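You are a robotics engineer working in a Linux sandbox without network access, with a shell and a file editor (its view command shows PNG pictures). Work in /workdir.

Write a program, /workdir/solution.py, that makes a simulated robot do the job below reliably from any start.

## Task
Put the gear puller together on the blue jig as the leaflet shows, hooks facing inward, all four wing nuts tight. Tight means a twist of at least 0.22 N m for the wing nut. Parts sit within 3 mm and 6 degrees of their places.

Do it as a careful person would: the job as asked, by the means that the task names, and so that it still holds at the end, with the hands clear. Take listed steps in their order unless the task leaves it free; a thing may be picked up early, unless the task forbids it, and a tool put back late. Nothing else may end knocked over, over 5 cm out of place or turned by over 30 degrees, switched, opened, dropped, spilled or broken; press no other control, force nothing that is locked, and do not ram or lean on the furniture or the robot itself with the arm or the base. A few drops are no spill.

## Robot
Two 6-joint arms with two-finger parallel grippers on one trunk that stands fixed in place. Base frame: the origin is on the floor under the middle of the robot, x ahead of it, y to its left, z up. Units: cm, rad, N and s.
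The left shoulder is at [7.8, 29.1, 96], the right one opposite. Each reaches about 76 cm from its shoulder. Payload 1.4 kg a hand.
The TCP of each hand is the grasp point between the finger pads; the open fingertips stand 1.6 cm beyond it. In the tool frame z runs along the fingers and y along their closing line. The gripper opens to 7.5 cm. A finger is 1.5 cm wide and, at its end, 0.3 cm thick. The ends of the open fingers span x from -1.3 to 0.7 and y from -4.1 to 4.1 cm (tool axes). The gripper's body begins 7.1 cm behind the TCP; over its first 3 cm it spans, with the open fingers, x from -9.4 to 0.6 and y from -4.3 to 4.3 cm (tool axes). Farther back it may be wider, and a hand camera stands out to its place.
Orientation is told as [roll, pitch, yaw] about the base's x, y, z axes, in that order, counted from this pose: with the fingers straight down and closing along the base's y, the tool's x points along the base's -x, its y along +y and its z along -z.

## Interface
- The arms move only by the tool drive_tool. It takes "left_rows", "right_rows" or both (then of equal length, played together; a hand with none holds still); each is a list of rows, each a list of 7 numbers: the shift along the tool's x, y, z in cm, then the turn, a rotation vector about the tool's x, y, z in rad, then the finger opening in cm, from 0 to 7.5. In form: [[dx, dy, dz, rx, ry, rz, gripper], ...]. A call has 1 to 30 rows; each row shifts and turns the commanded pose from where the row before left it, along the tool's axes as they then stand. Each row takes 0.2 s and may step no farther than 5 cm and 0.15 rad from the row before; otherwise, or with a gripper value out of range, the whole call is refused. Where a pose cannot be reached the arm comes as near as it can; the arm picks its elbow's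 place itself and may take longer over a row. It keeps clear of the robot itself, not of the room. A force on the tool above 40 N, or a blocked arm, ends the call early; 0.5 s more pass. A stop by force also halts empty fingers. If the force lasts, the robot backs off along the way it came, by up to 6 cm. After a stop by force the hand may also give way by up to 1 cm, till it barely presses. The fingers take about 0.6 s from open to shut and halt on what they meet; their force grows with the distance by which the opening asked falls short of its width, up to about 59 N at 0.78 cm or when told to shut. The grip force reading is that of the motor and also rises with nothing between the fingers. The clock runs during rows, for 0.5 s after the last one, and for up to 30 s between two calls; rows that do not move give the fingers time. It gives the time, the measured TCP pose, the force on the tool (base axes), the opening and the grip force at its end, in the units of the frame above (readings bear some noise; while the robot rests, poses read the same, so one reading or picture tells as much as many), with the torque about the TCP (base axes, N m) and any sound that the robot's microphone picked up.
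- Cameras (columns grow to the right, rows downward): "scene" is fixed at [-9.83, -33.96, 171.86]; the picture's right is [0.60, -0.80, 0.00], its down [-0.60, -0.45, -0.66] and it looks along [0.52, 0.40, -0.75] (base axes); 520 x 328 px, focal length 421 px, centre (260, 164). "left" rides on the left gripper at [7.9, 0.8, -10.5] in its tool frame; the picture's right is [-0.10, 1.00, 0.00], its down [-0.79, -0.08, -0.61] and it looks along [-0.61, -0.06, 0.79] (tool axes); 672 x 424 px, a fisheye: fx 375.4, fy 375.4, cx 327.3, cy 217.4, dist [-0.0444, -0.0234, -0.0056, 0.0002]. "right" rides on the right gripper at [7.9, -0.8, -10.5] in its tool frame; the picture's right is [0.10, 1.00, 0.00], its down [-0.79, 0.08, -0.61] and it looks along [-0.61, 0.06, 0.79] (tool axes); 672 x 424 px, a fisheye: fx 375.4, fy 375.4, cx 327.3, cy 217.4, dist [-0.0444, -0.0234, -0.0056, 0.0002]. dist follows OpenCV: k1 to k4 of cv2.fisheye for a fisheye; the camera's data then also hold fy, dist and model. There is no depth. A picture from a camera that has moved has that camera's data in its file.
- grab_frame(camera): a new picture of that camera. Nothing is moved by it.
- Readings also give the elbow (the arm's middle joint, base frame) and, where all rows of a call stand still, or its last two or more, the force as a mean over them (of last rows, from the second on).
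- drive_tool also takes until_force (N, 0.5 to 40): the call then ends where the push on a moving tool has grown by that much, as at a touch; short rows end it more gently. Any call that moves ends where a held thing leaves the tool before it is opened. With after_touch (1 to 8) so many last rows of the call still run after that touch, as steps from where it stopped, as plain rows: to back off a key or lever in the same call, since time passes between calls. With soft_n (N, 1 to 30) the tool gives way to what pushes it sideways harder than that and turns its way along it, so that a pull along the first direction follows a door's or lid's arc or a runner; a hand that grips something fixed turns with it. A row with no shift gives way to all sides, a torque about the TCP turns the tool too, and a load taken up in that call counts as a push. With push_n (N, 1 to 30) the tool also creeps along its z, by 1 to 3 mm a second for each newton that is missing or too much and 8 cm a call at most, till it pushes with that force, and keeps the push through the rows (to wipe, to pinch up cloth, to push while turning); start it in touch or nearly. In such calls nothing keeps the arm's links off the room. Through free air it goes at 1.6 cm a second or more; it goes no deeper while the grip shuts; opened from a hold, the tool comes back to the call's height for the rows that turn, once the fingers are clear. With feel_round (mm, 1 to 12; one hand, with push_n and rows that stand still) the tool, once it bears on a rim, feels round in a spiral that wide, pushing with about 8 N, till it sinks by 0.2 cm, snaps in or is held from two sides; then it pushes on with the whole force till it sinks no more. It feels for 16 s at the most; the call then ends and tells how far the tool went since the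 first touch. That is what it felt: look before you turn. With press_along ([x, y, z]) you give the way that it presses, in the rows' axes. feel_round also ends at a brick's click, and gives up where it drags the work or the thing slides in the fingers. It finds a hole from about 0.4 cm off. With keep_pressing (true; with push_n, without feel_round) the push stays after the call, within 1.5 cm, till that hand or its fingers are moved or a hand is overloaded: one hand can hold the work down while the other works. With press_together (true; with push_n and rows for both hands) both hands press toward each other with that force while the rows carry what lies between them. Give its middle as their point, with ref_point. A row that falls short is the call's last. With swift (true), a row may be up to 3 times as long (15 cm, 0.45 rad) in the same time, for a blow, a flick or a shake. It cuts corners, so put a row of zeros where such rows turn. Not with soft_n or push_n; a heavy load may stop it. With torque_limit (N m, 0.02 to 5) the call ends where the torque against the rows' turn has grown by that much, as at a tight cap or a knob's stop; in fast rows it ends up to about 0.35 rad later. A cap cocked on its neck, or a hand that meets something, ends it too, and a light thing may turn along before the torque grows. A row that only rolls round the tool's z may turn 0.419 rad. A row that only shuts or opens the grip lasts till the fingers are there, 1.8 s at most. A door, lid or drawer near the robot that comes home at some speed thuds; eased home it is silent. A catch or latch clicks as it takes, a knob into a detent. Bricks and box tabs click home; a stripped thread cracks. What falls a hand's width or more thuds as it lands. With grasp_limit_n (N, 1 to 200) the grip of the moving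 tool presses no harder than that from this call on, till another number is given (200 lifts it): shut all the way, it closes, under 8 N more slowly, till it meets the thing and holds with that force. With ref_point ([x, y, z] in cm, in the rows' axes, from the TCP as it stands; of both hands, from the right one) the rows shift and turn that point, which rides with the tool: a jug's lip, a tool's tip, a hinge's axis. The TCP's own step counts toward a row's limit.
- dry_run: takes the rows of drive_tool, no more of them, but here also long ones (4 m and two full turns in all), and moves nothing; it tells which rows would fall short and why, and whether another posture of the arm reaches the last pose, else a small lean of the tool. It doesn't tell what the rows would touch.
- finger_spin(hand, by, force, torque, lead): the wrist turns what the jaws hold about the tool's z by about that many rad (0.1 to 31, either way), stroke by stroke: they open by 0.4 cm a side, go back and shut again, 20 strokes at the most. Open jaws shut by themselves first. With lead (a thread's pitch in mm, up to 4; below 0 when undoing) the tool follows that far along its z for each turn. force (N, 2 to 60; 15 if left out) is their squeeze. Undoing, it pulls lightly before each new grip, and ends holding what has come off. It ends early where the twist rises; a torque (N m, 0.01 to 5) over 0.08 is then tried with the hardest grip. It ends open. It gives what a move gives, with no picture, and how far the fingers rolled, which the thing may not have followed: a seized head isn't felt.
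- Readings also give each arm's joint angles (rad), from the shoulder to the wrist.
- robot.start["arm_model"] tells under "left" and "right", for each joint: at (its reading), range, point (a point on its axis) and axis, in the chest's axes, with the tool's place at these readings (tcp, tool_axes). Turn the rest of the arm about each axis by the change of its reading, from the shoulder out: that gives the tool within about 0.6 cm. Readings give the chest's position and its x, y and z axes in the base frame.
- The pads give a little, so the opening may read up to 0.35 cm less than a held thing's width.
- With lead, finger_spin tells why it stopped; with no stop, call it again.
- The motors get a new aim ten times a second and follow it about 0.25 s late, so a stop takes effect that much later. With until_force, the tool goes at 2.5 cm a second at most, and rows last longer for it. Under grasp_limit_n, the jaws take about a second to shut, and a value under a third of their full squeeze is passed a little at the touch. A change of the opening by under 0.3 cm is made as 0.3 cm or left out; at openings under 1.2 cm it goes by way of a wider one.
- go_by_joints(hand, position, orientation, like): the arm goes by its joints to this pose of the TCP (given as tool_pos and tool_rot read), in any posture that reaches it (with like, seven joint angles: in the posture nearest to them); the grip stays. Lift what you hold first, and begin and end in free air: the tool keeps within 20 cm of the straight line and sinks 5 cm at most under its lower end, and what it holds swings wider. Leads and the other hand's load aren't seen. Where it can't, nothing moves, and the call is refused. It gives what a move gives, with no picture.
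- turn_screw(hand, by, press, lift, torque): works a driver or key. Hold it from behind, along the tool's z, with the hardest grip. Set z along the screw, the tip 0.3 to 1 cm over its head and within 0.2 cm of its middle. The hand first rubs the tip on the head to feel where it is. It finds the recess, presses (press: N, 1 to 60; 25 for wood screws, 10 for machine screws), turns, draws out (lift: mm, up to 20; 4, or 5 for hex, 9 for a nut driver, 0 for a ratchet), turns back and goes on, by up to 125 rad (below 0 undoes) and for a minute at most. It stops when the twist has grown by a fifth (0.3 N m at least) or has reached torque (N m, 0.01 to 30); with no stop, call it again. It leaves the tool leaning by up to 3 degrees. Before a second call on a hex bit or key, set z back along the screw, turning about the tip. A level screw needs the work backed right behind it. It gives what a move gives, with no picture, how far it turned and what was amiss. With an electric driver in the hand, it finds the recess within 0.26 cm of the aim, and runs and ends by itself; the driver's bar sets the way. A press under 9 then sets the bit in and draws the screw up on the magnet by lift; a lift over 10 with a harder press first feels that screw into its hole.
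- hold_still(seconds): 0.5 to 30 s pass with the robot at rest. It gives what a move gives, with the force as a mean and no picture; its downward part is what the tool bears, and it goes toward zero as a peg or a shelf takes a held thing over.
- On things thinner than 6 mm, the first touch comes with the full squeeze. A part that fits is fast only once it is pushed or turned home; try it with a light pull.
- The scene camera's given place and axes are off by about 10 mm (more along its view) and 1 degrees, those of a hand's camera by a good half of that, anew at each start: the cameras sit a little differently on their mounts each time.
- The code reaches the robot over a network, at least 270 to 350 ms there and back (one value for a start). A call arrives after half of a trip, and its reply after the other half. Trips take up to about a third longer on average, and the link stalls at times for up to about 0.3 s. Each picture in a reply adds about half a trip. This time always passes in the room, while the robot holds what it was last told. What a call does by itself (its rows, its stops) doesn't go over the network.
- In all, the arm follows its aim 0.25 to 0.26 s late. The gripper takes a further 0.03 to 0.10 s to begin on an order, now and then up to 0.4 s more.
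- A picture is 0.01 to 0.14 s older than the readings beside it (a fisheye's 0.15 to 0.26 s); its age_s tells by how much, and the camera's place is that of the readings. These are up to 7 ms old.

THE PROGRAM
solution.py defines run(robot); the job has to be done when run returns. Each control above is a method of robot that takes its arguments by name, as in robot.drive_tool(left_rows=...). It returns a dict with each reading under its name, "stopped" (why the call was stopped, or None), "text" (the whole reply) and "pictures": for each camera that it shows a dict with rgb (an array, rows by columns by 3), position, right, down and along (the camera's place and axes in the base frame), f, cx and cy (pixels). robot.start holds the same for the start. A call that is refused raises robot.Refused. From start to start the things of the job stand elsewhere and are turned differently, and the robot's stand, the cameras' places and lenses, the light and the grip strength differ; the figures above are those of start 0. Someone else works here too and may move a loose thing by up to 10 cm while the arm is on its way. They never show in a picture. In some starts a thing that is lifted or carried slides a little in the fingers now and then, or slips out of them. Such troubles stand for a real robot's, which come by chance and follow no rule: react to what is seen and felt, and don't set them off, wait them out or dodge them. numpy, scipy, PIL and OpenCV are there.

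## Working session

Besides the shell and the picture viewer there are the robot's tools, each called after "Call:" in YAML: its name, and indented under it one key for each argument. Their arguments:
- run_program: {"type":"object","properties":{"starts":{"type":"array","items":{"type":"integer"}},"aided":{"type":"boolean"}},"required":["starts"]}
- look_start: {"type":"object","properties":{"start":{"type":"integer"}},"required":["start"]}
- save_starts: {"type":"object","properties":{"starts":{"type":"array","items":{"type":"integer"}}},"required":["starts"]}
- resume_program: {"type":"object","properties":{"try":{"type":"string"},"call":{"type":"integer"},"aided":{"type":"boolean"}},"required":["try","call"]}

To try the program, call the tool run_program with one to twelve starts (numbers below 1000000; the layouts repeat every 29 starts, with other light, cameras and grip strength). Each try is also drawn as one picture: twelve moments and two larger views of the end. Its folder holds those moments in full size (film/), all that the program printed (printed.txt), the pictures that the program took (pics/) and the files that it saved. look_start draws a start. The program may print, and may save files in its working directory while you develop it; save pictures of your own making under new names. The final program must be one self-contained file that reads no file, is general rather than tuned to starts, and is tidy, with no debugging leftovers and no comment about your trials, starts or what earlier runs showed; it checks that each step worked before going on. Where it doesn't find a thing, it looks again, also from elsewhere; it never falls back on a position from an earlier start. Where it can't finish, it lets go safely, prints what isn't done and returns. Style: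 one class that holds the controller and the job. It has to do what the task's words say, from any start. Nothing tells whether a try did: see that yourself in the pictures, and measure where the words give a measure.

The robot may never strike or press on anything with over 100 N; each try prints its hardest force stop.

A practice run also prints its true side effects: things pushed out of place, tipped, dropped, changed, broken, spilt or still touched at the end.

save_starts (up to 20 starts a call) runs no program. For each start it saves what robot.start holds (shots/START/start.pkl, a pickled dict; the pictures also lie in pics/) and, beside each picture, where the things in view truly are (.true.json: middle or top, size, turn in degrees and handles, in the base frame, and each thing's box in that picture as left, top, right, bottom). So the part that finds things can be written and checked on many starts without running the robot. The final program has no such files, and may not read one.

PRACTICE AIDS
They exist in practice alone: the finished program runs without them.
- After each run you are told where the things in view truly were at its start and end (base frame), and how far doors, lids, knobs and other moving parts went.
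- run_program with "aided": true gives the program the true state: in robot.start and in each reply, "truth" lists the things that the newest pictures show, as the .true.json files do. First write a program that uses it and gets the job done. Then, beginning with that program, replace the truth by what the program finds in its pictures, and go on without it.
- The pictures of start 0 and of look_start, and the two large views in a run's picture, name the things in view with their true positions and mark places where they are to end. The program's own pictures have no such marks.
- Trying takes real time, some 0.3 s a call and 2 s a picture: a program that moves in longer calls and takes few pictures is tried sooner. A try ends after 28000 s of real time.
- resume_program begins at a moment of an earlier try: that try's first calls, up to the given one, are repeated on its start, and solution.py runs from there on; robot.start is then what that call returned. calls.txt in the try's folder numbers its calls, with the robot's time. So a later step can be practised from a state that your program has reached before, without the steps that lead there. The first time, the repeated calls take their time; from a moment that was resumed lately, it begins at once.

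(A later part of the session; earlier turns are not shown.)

```bash
cd /workdir; cat src/e_cal.py src/e_see.py src/e_sur.py
```

```text
    # ------------------------------------------------------------ calibrating

    def calibrate(self, move_jig):
        """Fits the joints' zeros, the cameras' mounts and the arms' feet to all sightings of the jig."""
        scale = np.r_[DOUBT, DOUBT, np.array([5, 5, 0.5]) * (1 if move_jig else 1e-6)]
        for _ in range(3):
            normal, pull = np.eye(39), -np.r_[self.arms[0].error, self.arms[1].error, 0, 0, 0] / scale
            for sighting in self.sightings:
                arm = sighting.arm
                first = 18 * (arm is self.arms[1])
                mount = arm.mount @ nudge(arm.error[6:12])
                slope = np.zeros((6, 39))
                if sighting.joints is None:
                    miss = gap(np.eye(4), sighting.camera @ inverse(mount))
                else:
                    tool = tool_at(arm, sighting.joints)
                    miss = gap(tool, self.jig.pose @ sighting.camera @ inverse(mount))
                    slope[:, first:first + 6] = np.kron(np.eye(2), tool[:3, :3].T) @ jacobian(arm, sighting.joints)
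                    slope[:, first + 12:first + 18] = adjoint(inverse(tool) @ frame(arm.foot))
                    slope[:, 36:] = -adjoint(inverse(tool) @ self.jig.pose)[:, [0, 1, 5]]
                slope[:, first + 6:first + 12] = adjoint(mount)
                slope *= scale
                weight = np.linalg.inv(sighting.doubt)
                weight /= 1 + miss @ weight @ miss / 40
                normal += slope.T @ weight @ slope
                pull += slope.T @ weight @ miss
            step = np.linalg.solve(normal, pull) * scale
            self.arms[0].error += step[:18]
            self.arms[1].error += step[18:36]
            self.jig.pose = self.jig.pose @ level(step[36], step[37], 0, step[38])

    def jig_fit(self, view, doubt):
        """Where the jig appears in a view, when its pose is uncertain by about doubt cm; None if it isn't seen."""
        shape, others = self.landmark, self.others(view, self.jig)
        starts = [self.jig.pose] if len(outline(view, shape, self.jig.pose, others)) >= 150 else []
        if doubt > 1:
            starts.append(best_patch(floor_plan([view], PLATE, jig_colour), JIG_SIZE, PLATE)[0])
        rough, fits = doubt > 0.35, []
        for start in starts:
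            for shift in slide(view, shape, start, min(24 * doubt, 40), others, 3) if rough else [np.eye(4)]:
                fits.append(settle([view], shape, shift @ start, shift @ view.tool, np.repeat([1, 0.05], 3) * min(doubt, 1),
                                   others, (10, 8, 6, 4, 3, 2.5, 2.5) if rough else (6, 4, 3, 2.5, 2.5)))
        best = max(fits, key=lambda fit: fit.match, default=None)
        return best if best and best.match > 0.5 else None

    def register(self, view):
        """Moves a view till it agrees with the jig.  Gives what leads from true poses to those that the arm takes them for."""
        fit = self.jig_fit(view, 0.2) or self.jig_fit(view, 0.5)
        slip = fit.pose @ inverse(self.jig.pose) if fit else np.eye(4)
        self.note('jig', fit and fit.match, carry(slip, carry(view.tool, Z)) - carry(view.tool, Z))
        view.pose, view.tool = inverse(slip) @ view.pose, inverse(slip) @ view.tool
        return slip

    def sight_jig(self, view, doubt, move_jig=False):
        """Uses a view of the jig to calibrate."""
        fit = self.jig_fit(view, doubt)
        if fit:
            self.sightings.append(Item(arm=view.arm, joints=view.joints, camera=inverse(fit.pose) @ view.pose,
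                                       doubt=fit.doubt + np.diag(np.repeat([0.06, 0.002], 3) ** 2)))
            self.calibrate(move_jig)
        return fit

    def sharpen(self, views):
        """Calibrates with whatever these views show of the jig, and brings their poses up to date."""
        for view in views:
            view.pose, view.tool = self.camera(view.arm, view.joints), tool_at(view.arm, view.joints)
            if not any(sighting.joints is view.joints for sighting in self.sightings):
                self.sight_jig(view, 0.3, True)
        for view in views:
            view.pose, view.tool = self.camera(view.arm, view.joints), tool_at(view.arm, view.joints)

    def others(self, view, thing):
        """The shapes and poses of what may hide a thing in a view."""
        return [(other.shape, view.tool @ other.grip if other is view.arm.held else other.pose)
                for other in self.fixtures + self.parts if other is not thing and other.pose is not None]

    def viewpoints(self, arm, target, distances, yaws, tilts):
        """Joints from which the camera looks at a point, in clear air."""
        cloud, radial = self.surroundings(), np.arctan2(*(target - arm.foot)[1::-1])
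        for distance, yaw, tilt in product(distances, yaws, tilts):
            pose = hand_pose((0, 0, 0), radial + yaw, tilt)
            pose[:3, 3] = target - pose[:3, :3] @ (LENS + distance * np.array([-0.33, 0, 0.944]))
            joints = solve(arm, pose, 0.12)
            if joints is not None and pose[2, 3] > 84 and self.clearance(pose, cloud, 0, 7.5) > 2.2:
                yield joints

    def find_jig(self):
        """Looks over the table from above with every camera till the blue plate shows."""
        self.park(self.arms[1])
        views = []
        for yaws in ((0.75, 0.25), (1.0, 0.5, 0, -0.4)):
            for arm, yaw in product(self.arms, yaws):
                self.travel(arm, np.array([yaw, -0.13, 1.7, 1.27, 1.57, 0]), 7.5)
                views.append(self.look(arm))
            self.jig.pose, share = best_patch(floor_plan(views, PLATE, jig_colour), JIG_SIZE, PLATE)
            if share > 0.5:
                return views
        raise Failed('the jig was not found')

    def learn_arm(self, arm, count=8):
        """Looks at the jig from stances as unlike each other as can be."""
        options = [joints for spot in ((0, 0, 0), (-6, 5, 0), (5, 3, 0), (-5, -6, 0), (4, -6, 0))
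                   for joints in self.viewpoints(arm, carry(self.jig.pose, spot), (22, 30), np.linspace(-1.5, 1.5, 7), (-0.3, 0, 0.3, 0.6))]
        for joints in list(options[::3]):
            options += [joints + (0, 0, 0, 0, lean, 0) - (lean * 0.45 * arm.signs[0] * arm.signs[4], 0.04, 0, 0, 0, 0) for lean in (-0.3, 0.3)]
        cloud = self.surroundings()
        options = np.array([joints for joints in options if self.clearance(tool_at(arm, joints), cloud, 0, 7.5) > 2.2])
        chosen = [options[np.abs(options - options.mean(0)).sum(1).argmin()]]
        while len(chosen) < count:
            apart = np.linalg.norm((options[:, None] - chosen) * (1.5, 1, 1, 1, 2, 0.7), axis=2).min(1)
            chosen.append(options[apart.argmax()])
        seen = 0
        while chosen:
            here = self.joints(arm) if seen else chosen[0]
            self.travel(arm, chosen.pop(np.abs(np.array(chosen) - here).max(1).argmin()), 7.5)
            seen += bool(self.sight_jig(self.look(arm), (3, 2, 1.5, 1)[min(seen, 3)], True))
        if seen < count / 2:
            raise Failed('the jig is not where it seemed to be')

    # ------------------------------------------------------------ finding the things

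    def best_views(self, views, point, count):
        """The nearest views that show a point, from different sides."""
        chosen = []
        around = point + np.vstack([np.eye(3), -np.eye(3)]) * 1.2
        shown = [sample(view.usable, pixels_of(view, around), cv2.INTER_NEAREST).mean() for view in views]
        for k in np.argsort([np.linalg.norm(view.pose[:3, 3] - point) + 60 * (1 - part) for view, part in zip(views, shown)]):
            sight = unit(views[k].pose[:3, 3] - point)
            if shown[k] > 0.3 and len(chosen) < count and all(sight @ unit(view.pose[:3, 3] - point) < 0.99 for view in chosen):
                chosen.append(views[k])
        return chosen

    def chart(self, views):
        """Finds the table's top, the leaflet and the boards."""
        shade = floor_plan(views, TABLE, tint)
        shade = np.clip(shade - np.median(shade[inside(self.jig.pose, (40, 110))]), 0.03, 0.2)
        edge = best_line((np.roll(shade, 2, 0) - np.roll(shade, -2, 0)) * inside(self.jig.pose @ frame(-24 * X), (16, 110)))
        foot = best_patch((np.roll(shade, -3, 0) - np.roll(shade, 3, 0)) * inside(self.jig.pose @ frame(22 * X), (19, 80)) * 6, (2.4, 42), TABLE)[0]
        self.leaflet = foot @ frame(axes=turn(0.3 * Y)) @ frame((4, 0, 13))
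        self.boxes = self.stand + [(self.leaflet, np.array([4, 21.2, 15]))]
        self.top = ((CELLS - edge[:2, 3]) @ edge[:2, 0] > 0.5) & inside(self.jig.pose, (68, 119)) & ~inside(foot @ frame(10 * X), (21, 42.6))
        pale = floor_plan(views, BOARD, paleness)
        wood = self.top & ~inside(self.jig.pose, np.add(JIG_SIZE, 1))
        pale = np.clip((pale - np.median(pale[wood])) / 0.06, -0.5, 1.5) * wood
        found = []
        for _ in BOARDS:
            start = best_patch(pale, BOARD_SIZE, BOARD)[0]
            pale[inside(start, BOARD_SIZE)] = 0
            near = self.best_views(views, start[:3, 3], 5)
            fits = {kind: max((settle(near, shape, start @ spin, start, np.array([0.6, 0.6, 0.1, 0.003, 0.003, 0.03]), (), (9, 7, 5, 4, 3, 2.5))
                               for spin in spins(2)), key=lambda fit: fit.match) for kind, shape in BOARDS.items()}
            found.append(fits)
        found.sort(key=lambda fits: fits['board'].match - fits['rack'].match)
        self.fixtures[1:] = [Item(kind=kind, shape=shape, pose=fits[kind].pose) for (kind, shape), fits in zip(BOARDS.items(), found)]
        self.note('boards', [[round(fit.match, 2) for fit in fits.values()] for fits in found])
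        self.heights = np.full(CELLS.shape[:2], TABLE)
        for fixture in self.fixtures:
            size, height = (JIG_SIZE, PLATE) if fixture is self.jig else (BOARD_SIZE, BOARD)
            self.boxes.append((fixture.pose @ frame(-Z), np.r_[size, 2] / 2))
            self.heights[inside(fixture.pose, size)] = height
            points = carry(level(*fixture.pose[:2, 3], height, heading(fixture.pose)), fixture.shape.cloud)
            np.maximum.at(self.heights, cell_of(points), points[:, 2])

    def strangeness(self, view):
        """How surely each pixel shows something that lies on the table, and how much it counts."""
        shade = cv2.GaussianBlur(tint(colours(view)), (0, 0), 0.6)
        pixels = np.moveaxis(np.indices(shade.shape)[::-1], 0, -1)
        low = ground(view, pixels, TABLE)
        high = low + (view.pose[:3, 3] - low) * (PLATE - TABLE) / (view.pose[2, 3] - TABLE)
        plate = inside(self.jig.pose, np.add(JIG_SIZE, -0.5), high)
        wood = self.top[cell_of(low)] & ~inside(self.jig.pose, np.add(JIG_SIZE, 0.6), high) & ~inside(self.jig.pose, np.add(JIG_SIZE, 0.6), low)
        weight = view.usable * (plate | wood)
        plain = wood & (view.usable > 0) & (shade < -0.15) & (shade > -0.75)
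        filled = np.where(plain, shade, np.median(shade[plain]) if plain.any() else -0.35)
        usual = cv2.medianBlur(np.uint8(-250 * filled), 51) / -250
        value = np.maximum(np.where(plate, (0.42 - shade) / 0.2, (shade - usual - 0.05) / 0.1), (-0.8 - shade) / 0.2)
        verdict = np.dstack([np.clip(value, 0, 1), weight]).astype(np.float32)
        paint(verdict, view, carry(self.leaflet, list(product((-4.3, 0), (-21.2, -7, 7, 21.2), (-13, 0, 15)))), (0, 0), 2)
        for thing in [self.jig] + self.parts:
            self.explain(view, verdict, thing)
        return verdict

    def explain(self, view, verdict, thing):
        if thing.pose is not None:
            for part in thing.shape.prisms[thing is self.jig:]:
                paint(verdict, view, carry(thing.pose, part.corners), (0, 0), 2)

    def guesses(self, kind, seed, views, verdicts):
        """The poses in which a part, resting at a seed point, best fills what is strange there, and how far each may lean."""
        shape, chance, count = KINDS[kind].shape, np.random.default_rng(0), 120
        size = np.ptp(shape.cloud, axis=0).max()
        step, corner = 0.15 + size / 60, np.r_[seed - 0.8 * size - 0.5, TABLE]
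        grid = np.moveaxis(np.indices(np.ceil(np.array([1.6 * size + 1, 1.6 * size + 1, 6]) / step).astype(int)), 0, -1)
        volume = gather(views, verdicts, grid * step + corner, 0.15)
        points = thin(shape.cloud, 0.35 + size / 25)
        middle, floor, found = points.mean(0), ndimage.minimum_filter(self.heights, 2), []
        uneven = np.ptp(self.heights[np.linalg.norm(CELLS - seed, axis=-1) < 0.6 * size]) > 0.3
        for rest, sway in product(KINDS[kind].rests, [KINDS[kind].sway] if kind == 'yoke' else [0, KINDS[kind].sway][:1 + uneven]):
            states = np.c_[np.tile(seed, (12, 1)), np.arange(12) * np.pi / 6, np.zeros((12, 2))]
            noise = np.array([0, 0, 0.2, sway, sway * min(1, 6 / size)])
            for shrink in (1, 1, 0.6, 0.4, 0.25, 0.15):
                tried = (states[:, None] + chance.normal(size=(12, count, 5)) * noise * shrink * (np.arange(count) > 0)[:, None]).reshape(-1, 5)
                axes = Rotation.from_euler('ZYX', tried[:, 2:]).as_matrix() @ rest
                world = (points - middle) @ axes.transpose(0, 2, 1)
                if not noise[0]:
                    tried[:, :2] -= world[np.arange(len(tried)), chance.integers(len(points), size=len(tried)), :2]
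                    noise[:2] = 0.25 + size / 25
                world[..., :2] += tried[:, None, :2]
                rise = np.max(floor[cell_of(world)] - world[..., 2], 1)
                world[..., 2] += rise[:, None]
                fill = ndimage.map_coordinates(volume, np.moveaxis((world - corner) / step, -1, 0), order=1).mean(1)
                best = np.arange(12) * count + fill.reshape(12, count).argmax(1)
                states = tried[best]
            poses = []
            for k in best[np.argsort(-fill[best])]:
                pose = frame((*tried[k, :2], rise[k]), axes[k]) @ frame(-middle)
                if len(poses) < 2 and all(likeness(kind, pose, other) > 0.08 * size for other in poses):
                    poses.append(pose)
                    found.append((fill[k], pose, sway))
        least = max(0.75 * max(fill for fill, _, _ in found), 0.4 if size > 6 else 0.3)
        return [(pose, sway) for fill, pose, sway in found if fill > least]

    def silhouette(self, views, verdicts, shape, pose):
        """The share of a shape's silhouettes that is strange, and that part's mean area less the rest's."""
        strange, whole, shown = 0, 1e-6, 1e-6
        for view, verdict in zip(views, verdicts):
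            mask = np.zeros(view.usable.shape, np.uint8)
            for part in shape.prisms:
                paint(mask, view, carry(pose, part.corners), 1)
            value, weight = verdict[cv2.erode(mask, np.ones((2, 2), np.uint8)) > 0].T
            area = (np.linalg.norm(view.pose[:3, 3] - pose[:3, 3]) / view.lens.f) ** 2
            strange, whole, shown = strange + value @ weight * area, whole + weight.sum() * area, shown + weight.sum() / max(len(weight), 1)
        return strange / whole, (strange - 0.5 * (whole - strange)) / shown

    def identify(self, kinds, seed, views, verdicts):
        """The part that best accounts for something strange at a seed point."""
        def some(point, count):
            chosen = self.best_views(views, point, count)
            return chosen, [verdicts[views.index(view)] for view in chosen]

        def rate(kind, pose, sway, turns=None):
            shape, pivot, lean = KINDS[kind].shape, carry(pose, KINDS[kind].middle), 0.01 + 0.5 * sway
            near, spread = some(pivot, 4), np.array([0.3, 0.3, 0.1 + lean, lean, lean, 0.3])
            if turns is None:
                fit = settle(near[0], shape, pose, frame(pivot), spread, others, (8, 6, 5, 4, 3, 2.5, 2.5) if shape.radius > 5 else (4, 3, 3, 2.5, 2.5))
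            else:
                fit = refit(near[0], shape, pose, pivot, spread, others, 7.5, turns / shape.radius)
            share, area = self.silhouette(*near, shape, fit.pose)
            return Item(kind=kind, pose=fit.pose, sway=sway, merit=fit.match * min(share + 0.35, 1),
                        rank=fit.match ** 1.5 * max(area, 0.2) ** 0.5 * (0.85 if sway else 1))

        wide, others = some(np.r_[seed, self.heights[cell_of(seed)] + 1], 7), self.others(views[0], None)
        fits = []
        for kind in kinds if len(wide[0]) > 1 else ():
            rough = [rate(kind, pose, sway) for pose, sway in self.guesses(kind, seed, *wide)]
            best = max(rough, key=lambda fit: fit.rank, default=None)
            fits += [best, rate(kind, best.pose, best.sway, np.arange(-2, 3) * 0.4)] if best and best.merit > 0.15 else []
        self.note('identify', seed.round(1), ['%s%s t%d m%.2f r%.2f' % (fit.kind, '*' * (fit.sway > 0), np.degrees(np.arccos(fit.pose[2, 2])), fit.merit, fit.rank) for fit in fits])
        return max(fits, key=lambda fit: fit.rank, default=None)

    def missing(self, kind):
        return KINDS[kind].count - sum(part.kind == kind for part in self.parts)

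    def find_parts(self, views, least=0.3):
        """Finds the parts that are not yet known: on the rack, then anywhere, the big ones first."""
        def add(found):
            self.parts.append(Item(kind=found.kind, shape=KINDS[found.kind].shape, pose=found.pose, sway=found.sway, grip=None, seat=None,
                                   merit=found.merit))
            for view, verdict in zip(views, verdicts):
                self.explain(view, verdict, self.parts[-1])

        verdicts = [self.strangeness(view) for view in views]
        for kind, slot in SLOTS:
            pose = self.fixtures[1].pose @ slot
            if self.missing(kind) and all(np.linalg.norm(part.pose[:3, 3] - pose[:3, 3]) > 1.5 for part in self.parts):
                fit = settle(self.best_views(views, pose[:3, 3], 4), KINDS[kind].shape, pose, pose, np.array([0.2, 0.2, 0.05, 0.01, 0.01, 0.03]),
                             self.others(views[0], None), (4, 3, 2.5))
                self.note('slot', kind, fit.match)
                if fit.match > 0.45:
                    add(Item(kind=kind, pose=fit.pose, sway=0, merit=fit.match))
        for kinds, area in ((['yoke'], 6), (['jaw', 'link'], 9), (['bolt', 'nut', 'washer'], 0.6)):
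            if not any(map(self.missing, kinds)):
                continue
            if kinds == ['yoke']:
                plan = floor_plan(views, TABLE + 2.5, lambda rgb: tint(rgb) < -0.9) * self.top
            else:
                plan = np.max([gather(views, verdicts, np.dstack([CELLS, self.heights + rise]), 0.15) for rise in (0.4, 1.2)], 0)
            plan = cv2.GaussianBlur(plan, (0, 0), area ** 0.5)
            peaks, fits = np.argwhere((plan == ndimage.maximum_filter(plan, 5)) & (plan > 0.25)), []
            for peak in peaks[np.argsort(-plan[tuple(peaks.T)])][:24]:
                seed = CELLS[tuple(peak)]
                if all(np.linalg.norm(carry(fit.pose, KINDS[fit.kind].shape.cloud)[:, :2] - seed, axis=1).min() > 0.9 for fit in fits):
                    fit = self.identify([kind for kind in kinds if self.missing(kind)], seed, views, verdicts)
                    fits += [fit] if fit and fit.merit > least else []
            for fit in sorted(fits, key=lambda fit: -fit.merit):
                middle = middle_of(fit)
                if self.missing(fit.kind) and all(np.linalg.norm((carry(part.pose, part.shape.cloud) - middle) * (1, 1, 0.3), axis=1).min() > 0.7 for part in self.parts):
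                    add(fit)

    def picture_from(self, arm, joints):
        """Takes a picture from a stance; gives none if the arm can't get there."""
        with suppress(Failed):
            self.travel(arm, joints, 7.5)
            return [self.look(arm)]
        return []

    def sweep(self, shift):
        """Takes pictures of the whole table top, each arm on its side."""
        views = []
        for arm, rows in zip(self.arms[::-1], ((-50, -35, -20, -5), (0, 15, 30, 45))):
            spots = []
            for number, y in enumerate(rows):
                for x in (-17, 0, 16)[::1 if number % 2 else -1]:
                    way = (carry(self.jig.pose, (x + shift[0], y + shift[1], 0)) - arm.foot) * (1, 1, 0)
                    spot = arm.foot * (1, 1, 0) + unit(way) * np.clip(np.linalg.norm(way), 20, 56) + Z * PLATE
                    if all(np.linalg.norm(spot - other) > 8 for other in spots):
                        views += self.picture_from(arm, next(self.viewpoints(arm, spot, (30, 35, 26), (shift[2],), (0.1, -0.1, 0.3, -0.3, 0.5)), None))
                        spots.append(spot)
        return views

    def inspect(self, point, distances=(22, 26, 30, 35)):
        """Takes pictures of a place from up to three sides."""
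        arm = min(self.arms, key=lambda arm: np.linalg.norm(point - arm.foot) - 8 * (arm is self.active))
        views = []
        for yaws, tilts in (((0.8, 0.5), (0.3, 0.1, 0.5, -0.2)), ((0,), (-0.3, -0.1, 0.1, 0.3, 0.5)), ((-0.8, -0.5), (0.3, 0.1, 0.5, -0.2))):
            views += self.picture_from(arm, next(self.viewpoints(arm, point, distances, yaws, tilts), None))
        return views

    def review(self, views, least=0.45):
        """Forgets the loose parts that these views don't confirm, and finds all that are missing, with a closer look at unclear ones."""
        for part in list(self.parts):
            near = self.best_views(views, middle_of(part), 3)
            if part.seat is None and len(near) > 1 and np.linalg.norm(near[0].pose[:3, 3] - middle_of(part)) < 40:
                fit = settle(near, part.shape, part.pose, frame(middle_of(part)), np.array([0.15, 0.15, 0.05, 0.01, 0.01, 0.05]), self.others(near[0], part))
                self.note('review', part.kind, fit.match)
                if fit.match < min(0.42, 0.75 * part.merit):
                    self.parts.remove(part)
        known = list(self.parts)
        self.find_parts(views)
        if unclear := [part for part in self.parts if part not in known and part.merit < 0.5]:
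            for part in unclear:
                views += self.inspect(middle_of(part), (19, 22, 26, 30, 35))
            self.parts = [part for part in self.parts if part not in unclear]
            self.find_parts(views, least)

    def search(self, views=()):
        """Sweeps the table, each time from other places, till all parts are known."""
        views = list(views)
        for shift, least in (((0, 0, 0), 0.42), ((7, -7, 0.4), 0.37), ((-5, 7, -0.4), 0.3))[bool(views):]:
            if any(map(self.missing, KINDS)):
                views += self.sweep(shift)
                self.review(views, least)

    def get_ready(self):
        """Finds the jig, calibrates both arms on it, and finds everything else."""
        views = self.find_jig()
        self.boxes = self.stand + [(self.jig.pose @ frame((17, 0, -1), turn(Y * 0.25)) @ frame((2, 0, 14)), np.array([2, 29, 14]))]
        for arm in self.arms:
            self.learn_arm(arm)
        views += self.sweep((0, 0, 0))
        self.sharpen(views)
        self.chart(views)
        self.review(views, 0.37)
        self.search(views)

    def seek(self, part, places):
        """Looks for a part that isn't where it was thought to be: round the likely places first, then everywhere."""
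        self.parts.remove(part)
        views = []
        for distances, place in product(((22, 26, 30, 35), (36, 32, 28)), places):
            if self.missing(part.kind):
                views += self.inspect(place, distances)
                self.review(views)
        self.search()
```

```bash
cd /workdir; cat src/f_plan.py src/g_job.py
```

```text
    # ------------------------------------------------------------ planning

    def strain(self, arm, tools):
        """What it costs an arm to stand with its tool at poses; infinite where it can't."""
        joints = postures(arm, tools, 0.1)
        tilt = np.arcsin(np.clip(-tools[..., 2, 0], -1, 1))
        cost = (4 * (tilt - 0.1) ** 2 + 0.1 * joints[..., 5] ** 2 + 5 * np.maximum(joints[..., 0] - 1, 0)
                + np.interp(joints[..., 2] - STRAIGHT, (0.2, 0.45, 0.7), (9, 1, 0)))
        if np.any(close := np.isfinite(cost) & (tools[..., 0, 3] < 38)):
            cost[close] += np.interp(body_gap(arm, joints[close]), (0.1, 1.5), (5, 0), left=np.nan)
        for tool in (tool for other, tool in self.setbacks if other is arm):
            near = np.linalg.norm(tools[..., :3, 3] - tool[:3, 3], axis=-1) < 4
            cost += 1.5 * (near & (np.sum(tools[..., :3, :3] * tool[:3, :3], (-1, -2)) > 2.9))
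        return np.where(np.isnan(cost) | (tools[..., 2, 2] > -0.55), np.inf, cost)

    def crowding(self, tools, widths, openings, cloud):
        """What the want of room costs the hand at poses, while its fingers move between widths and openings."""
        _, first, back = np.unique(np.c_[tools.reshape(-1, 16), widths].round(3) + 0, axis=0, return_index=True, return_inverse=True)
        tools, widths, openings = tools[first], widths[first], openings[first]
        points = hand_points(tools, openings)
        surfaces = self.box_gap(points, HAND[:, 3])
        cost = np.where(surfaces < 0, np.inf, 2 * np.maximum(1.2 - self.box_gap(points[:, HAND[:, 3] > 0], HAND[HAND[:, 3] > 0, 3]), 0))
        cloud = cloud[cloud[:, 2] > points[surfaces >= 0, :, 2].min(initial=100) - 0.5]
        apart = cKDTree(thin(tools[:, :3, 3], 1.5)).query(cloud)[0]
        cloud = np.vstack([np.zeros(3), cloud[apart < 4.5], thin(cloud[(apart >= 4.5) & (apart < 17)], 0.6)])
        for k in np.array_split(np.flatnonzero(surfaces >= 0), len(tools) // 50 + 1):
            room = hand_gap((cloud - tools[k, None, :3, 3]) @ tools[k, :3, :3], widths[k, None], openings[k, None]).min(1, initial=1)
            cost[k] += np.where(room < 0.02, np.inf, 6 * np.maximum(0.45 - room, 0))
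        return cost[back.ravel()]

    def hold_costs(self, part, poses, lift, spare):
        """For each pose of a part, each arm and each grip: what it costs to hold it there and straight above, and to open by spare."""
        grips = grips_of(part.kind)
        tools = np.array(poses)[:, None] @ grips.tools
        costs = np.stack([np.maximum(self.strain(arm, tools), self.strain(arm, frame(Z * lift) @ tools)) for arm in self.arms], 1)
        which, k = np.nonzero(np.isfinite(costs).any(1))
        if len(k):
            costs[which, :, k] += self.crowding(tools[which, k], grips.widths[k], (grips.widths + spare)[k], self.surroundings([part]))[:, None]
        return costs

    def turning(self, nut, seat, rise):
        """A nut's poses on its bolt, clockwise in steps; for each, each arm and each grip, the cost and how many steps are free."""
        poses = [self.jig.pose @ seat.pose @ level(0, 0, rise, -NOTCH * k) for k in range(round(2 * np.pi / NOTCH))]
        widths = grips_of('nut').widths
        costs = self.hold_costs(nut, poses, 1.5, PAST_WINGS - widths) + np.where(widths < 1, np.inf, 0)
        ahead = np.array([np.roll(costs, -k, 0) for k in range(13)])
        free = np.cumprod(np.isfinite(ahead), 0)
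        return poses, np.where(free[0], np.where(free, ahead, 0).sum(0) / np.maximum(free.sum(0), 1), np.inf), free.sum(0) - 1

    def seat_goals(self, part, seat):
        """The poses in which a part may be let go on its seat, and their costs for each arm and grip."""
        if part.kind == 'nut':
            poses, costs, free = self.turning(part, seat, seat.drop)
            goals = [Item(pose=frame(-Z * seat.drop) @ pose, seat=seat, short=seat.drop) for pose in poses]
            return goals, np.where(free < 3, np.inf, costs + 0.6 * np.maximum(10 - free, 0))
        shorts = (0.3, 0.5, 0.7) if part.kind == 'washer' else (0, 0.25)
        goals = [Item(pose=self.jig.pose @ seat.pose @ alike, seat=seat, short=short) for short in shorts for alike in KINDS[part.kind].alike]
        costs = self.hold_costs(part, [frame(Z * goal.short) @ goal.pose for goal in goals], seat.drop + 0.6, 0.7)
        return goals, costs + np.array([2 * (goal.short - shorts[0]) for goal in goals])[:, None, None]

    def rests(self, part, axes):
        """Free, level places on the table and boards for a part turned so, and what their tightness costs."""
        free = self.top & (ndimage.maximum_filter(self.heights, 3) == ndimage.minimum_filter(self.heights, 3))
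        free &= ~inside(self.jig.pose, np.add(JIG_SIZE, 1))
        free[cell_of(self.surroundings([part] + self.fixtures))] = False
        room = ndimage.distance_transform_edt(free) * CELL
        points = (thin(part.shape.cloud, 0.7) - KINDS[part.kind].middle) @ axes.T
        places = CELLS[::6, ::6][room[::6, ::6] > 1.5]
        room = room[cell_of(places[:, None] + points[:, :2])].min(1)
        places, room = places[room > 1.1], room[room > 1.1]
        poses = np.tile(frame(axes=axes) @ frame(np.negative(KINDS[part.kind].middle)), (len(places), 1, 1))
        poses[:, :2, 3] += places
        poses[:, 2, 3] = self.heights[cell_of(places)] - (part.shape.cloud @ axes[2]).min()
        return poses, 0.6 * np.maximum(4 - room, 0)

    def rest_goals(self, part, leans, before, after=None):
        """The best free places for a part, given the costs of each arm and grip on the way there and on from there."""
        grips, ranked = grips_of(part.kind), []
        period = 2 * np.pi / max(len([alike for alike in KINDS[part.kind].alike if alike[2, 2] > 0]), 1)
        for lean, price in leans:
            k = np.flatnonzero(over_ground(part.kind, lean) & np.isfinite(before if after is None else np.minimum(before, after)).any(0))
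            for yaw in np.arange(0, period if abs(lean[2, 2]) > 0.999 else 2 * np.pi, np.pi / 6) if len(k) else ():
                poses, tight = self.rests(part, turn(Z * yaw) @ lean)
                for pose, cost in zip(poses, tight + price):
                    ranked.append((cost, pose, k))
        ranked = [ranked[k] for k in self.chance.permutation(len(ranked))[:700]]
        for number, (cost, pose, k) in enumerate(ranked):
            strain = np.array([self.strain(arm, pose @ grips.tools[k]) for arm in self.arms])
            onward = 0 if after is None else min((0.5 * strain + after[:, k]).min(), 40)
            ranked[number] = (cost + (before[:, k] + 0.5 * strain).min() + onward, cost, pose)
        ranked = sorted((entry for entry in ranked if np.isfinite(entry[0])), key=lambda entry: entry[0])[:6]
        goals = [Item(pose=pose, seat=None) for _, _, pose in ranked]
        if not goals:
            return [], np.full((0, *before.shape), np.inf)
        costs = 0.5 * self.hold_costs(part, [goal.pose for goal in goals], 2, 1.0)
        onward = 0 if after is None else np.minimum((costs + after).min((1, 2)), 40)
        return goals, costs + (onward + np.array([cost for _, cost, _ in ranked]))[:, None, None]

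    def best_move(self, part, before, goals, costs):
        total, grips = before + costs, grips_of(part.kind)
        if not np.isfinite(total).any():
            return Item(cost=np.inf)
        goal, arm, k = np.unravel_index(total.argmin(), total.shape)
        return Item(part=part, arm=self.arms[arm], tool=grips.tools[k], width=grips.widths[k], cost=total.min(), arrived=False, **vars(goals[goal]))

    def plan(self, part, goals, costs, direct=True):
        """The next move of a part on its way to one of the goals: there, or to a place where it is gripped anew."""
        kind, grips = KINDS[part.kind], grips_of(part.kind)
        before = grips.costs + 0.5 * self.hold_costs(part, [part.pose], 2, 1.2)[0]
        moves = [self.best_move(part, before, goals, costs) if direct else Item(cost=np.inf)]
        if moves[0].cost > DETOUR + 3 and np.isfinite(before).any():
            rest = max(kind.rests, key=lambda rest: rest[2] @ part.pose[2, :3])
            after = grips.costs + costs.min(0)
            if kind.topple and rest is not STANDING:
                leans = [(turn(unit(rotvec(rest)) * kind.topple * share), 4 * share) for share in (0.3, 0.65, 1)]
                moves.append(self.best_move(part, before, *self.rest_goals(part, leans, before)))
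                lying = np.where(over_ground(part.kind, rest), grips.costs, np.full((2, 1), np.inf))
                after = lying + self.rest_goals(part, leans, lying)[1].min(0, initial=np.inf)
            if len(moves) < 2 or np.isinf(moves[1].cost):
                moves.append(self.best_move(part, before, *self.rest_goals(part, [(rest, 0)], before, after)))
            moves[-1].cost += DETOUR
        return min(moves, key=lambda move: move.cost)

    def in_the_way(self, seats, margin):
        """The loose parts that lie over or near seats."""
        tree = cKDTree(np.vstack([carry(self.jig.pose @ seat.pose, KINDS[seat.kind].shape.cloud)[:, :2] for seat in seats]))
        return [part for part in self.parts if part.seat is None and tree.query(carry(part.pose, part.shape.cloud)[:, :2])[0].min() < margin]

    def suits(self, part, seat):
        """Whether a part is free to go on a seat: a jaw has to lie on the right side for it."""
        return part.seat is None and part.kind == seat.kind and (part.kind != 'jaw' or part.pose[2, 2] * seat.pose[2, 2] > 0)

    def aside(self, part):
        seat = next(seat for seat in self.seats + [None] if seat is None or seat.part is None and self.suits(part, seat))
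        if seat is None:
            raise Failed('a jaw lies on its wrong side')
        return self.plan(part, *self.seat_goals(part, seat), direct=False)

    def next_move(self, seat):
        """The next move toward filling a seat: what lies in the way is cleared first."""
        blocking = self.in_the_way([seat], 1.0)
        for part in sorted(self.in_the_way([other for other in self.seats if other.part is None], 1.6), key=lambda part: -KINDS[part.kind].mass):
            if (part.kind != seat.kind or part in blocking[1:]) and np.isfinite((move := self.aside(part)).cost):
                return move
        parts = [part for part in blocking if self.suits(part, seat)] or [part for part in self.parts if self.suits(part, seat)]
        if not parts:
            raise Failed(f'no {seat.kind} is at hand')
        goals, costs = self.seat_goals(parts[0], seat)
        moves = []
        for part in sorted(parts, key=lambda part: np.linalg.norm(part.pose[:3, 3] - goals[0].pose[:3, 3]) + 30 * (part.pose[2, 2] < 0.5)):
            if not moves or min(move.cost for move in moves) > 3:
                moves.append(self.plan(part, goals, costs))
        best = min(moves, key=lambda move: move.cost)
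        if np.isfinite(best.cost) and np.isfinite(costs).any():
            return best
        places = np.array([part.pose[:3, 3] for part in parts] + [goals[0].pose[:3, 3]])
        for other in self.parts:
            if other.seat is None and other not in parts and cKDTree(places).query(carry(other.pose, other.shape.cloud))[0].min() < 6:
                if np.isfinite((move := self.aside(other)).cost):
                    return move
        raise Failed(f'no way was found to bring a {seat.kind} to its place')

    # ------------------------------------------------------------ taking

    def relocate(self, view, part):
        """Fits a lying part to a close view, starting from where it is thought to be."""
        lean = 0.01 + 0.2 * part.sway
        turns = {'washer': (0,), 'bolt': (0, -0.35, 0.35)}.get(part.kind, np.arange(-1, 2) * 0.5 / part.shape.radius)
        fit = refit([view], part.shape, part.pose, middle_of(part), np.array([0.3, 0.3, 0.05 + lean, lean, lean, 0.15]),
                    self.others(view, part), 36, turns)
        self.note('refit', part.kind, fit.match, gap(part.pose, fit.pose))
        if fit.match < 0.45:
            raise Failed(f'a {part.kind} is not where it was')
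        part.pose = fit.pose

    def held_fit(self, view, part):
        """Finds how a part sits in the fingers."""
        whole, pads = Item(**{**vars(view), 'usable': view.whole}), view.tool @ frame(Z)
        fingers = fingers_in(view)
        spread, swing = np.array([0.15, 0.05, 0.15, 0.03, 0.08, 0.06]), 0.5 / part.shape.radius
        fit = settle([whole], part.shape, view.tool @ part.grip, pads, spread, fingers)
        if fit.match < 0.6 or part.kind == 'bolt':
            spins_about = [level(0, 0, 0, angle) for angle in ((0, -0.35, 0.35) if part.kind == 'bolt' else (0,))]
            for angle, spin in product((0, -swing, swing), spins_about):
                start = pads @ frame(axes=turn(Y * angle)) @ frame(-Z) @ part.grip @ spin
                for shift in slide(whole, part.shape, start, 24, fingers):
                    shift = frame(shift[:3, 3] - view.tool[:3, 1] * (view.tool[:3, 1] @ shift[:3, 3]))
                    other = settle([whole], part.shape, shift @ start, shift @ pads, spread, fingers, (4, 3, 3, 2.5, 2.5))
                    fit = other if other.match > fit.match + 0.03 else fit
        self.note('held', part.kind, fit.match, gap(part.grip, inverse(view.tool) @ fit.pose), self.opening(view.arm))
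        if fit.match < 0.4:
            raise Failed(f'a {part.kind} sits wrongly in the fingers')
        part.grip = inverse(view.tool) @ fit.pose

    def shut(self, arm, part, width, force):
        """Shuts the fingers on a part and checks its width."""
        self.set_grip(arm, 0, force)
        part.grip, part.width, arm.held = inverse(self.tool(arm)) @ part.pose, self.opening(arm), part
        self.note('shut', width, part.width, self.now[arm.name + '_finger_force'])
        if not -0.42 < part.width - width < 0.25:
            arm.held = None
            self.set_grip(arm, max(width, part.width) + 1)
            raise Failed(f'a {part.kind} was missed')

    def take(self, move):
        """Looks at a part from close by and picks it up.  Returns False if it lies otherwise than the move was planned for."""
        part, arm = move.part, move.arm
        planned = part.pose @ move.tool
        roomy = hand_gap(carry(inverse(planned), self.surroundings([part])), move.width, move.width + 1.8).min() > 0.3
        self.hover(arm, [frame(Z * rise) @ planned @ frame(-Z * back) for rise, back in ((1, 4.5), (0, 4.5), (3, 2), (2, 0))],
                   move.width + (1.8 if roomy else 1.2))
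        self.relocate(self.look(arm), part)
        pose = part.pose @ move.tool
        if np.any(np.abs(gap(planned, pose)) > np.repeat([0.6, 0.12], 3)):
            return False
        self.line(arm, pose @ frame(-2.5 * Z))
        self.reach(arm, pose @ frame(-2.5 * Z), within=(0.15, 0.15, 0.4, 0.03, 0.03, 0.03), tries=2)
        self.line(arm, pose)
        miss = self.reach(arm, pose, within=(0.12, 0.12, 0.12, 0.03, 0.03, 0.03))
        self.note('reach', miss, gap(pose, self.tool(arm)))
        if miss > 3:
            raise Failed(f'the fingers did not get round a {part.kind}')
        if self.box_gap(hand_points(pose, move.width), HAND[:, 3]) < 0.15:
            self.bear_down(arm, pose[:3, 3], 2)
        self.shut(arm, part, move.width, 200)
        part.grip = inverse(move.tool @ nudge(gap(pose, self.tool(arm)) * (1, 0, 1, 0, 1, 0)))
        self.lift(arm, 4, pace=0.8)
        self.held_fit(self.look(arm), part)
        return True
```

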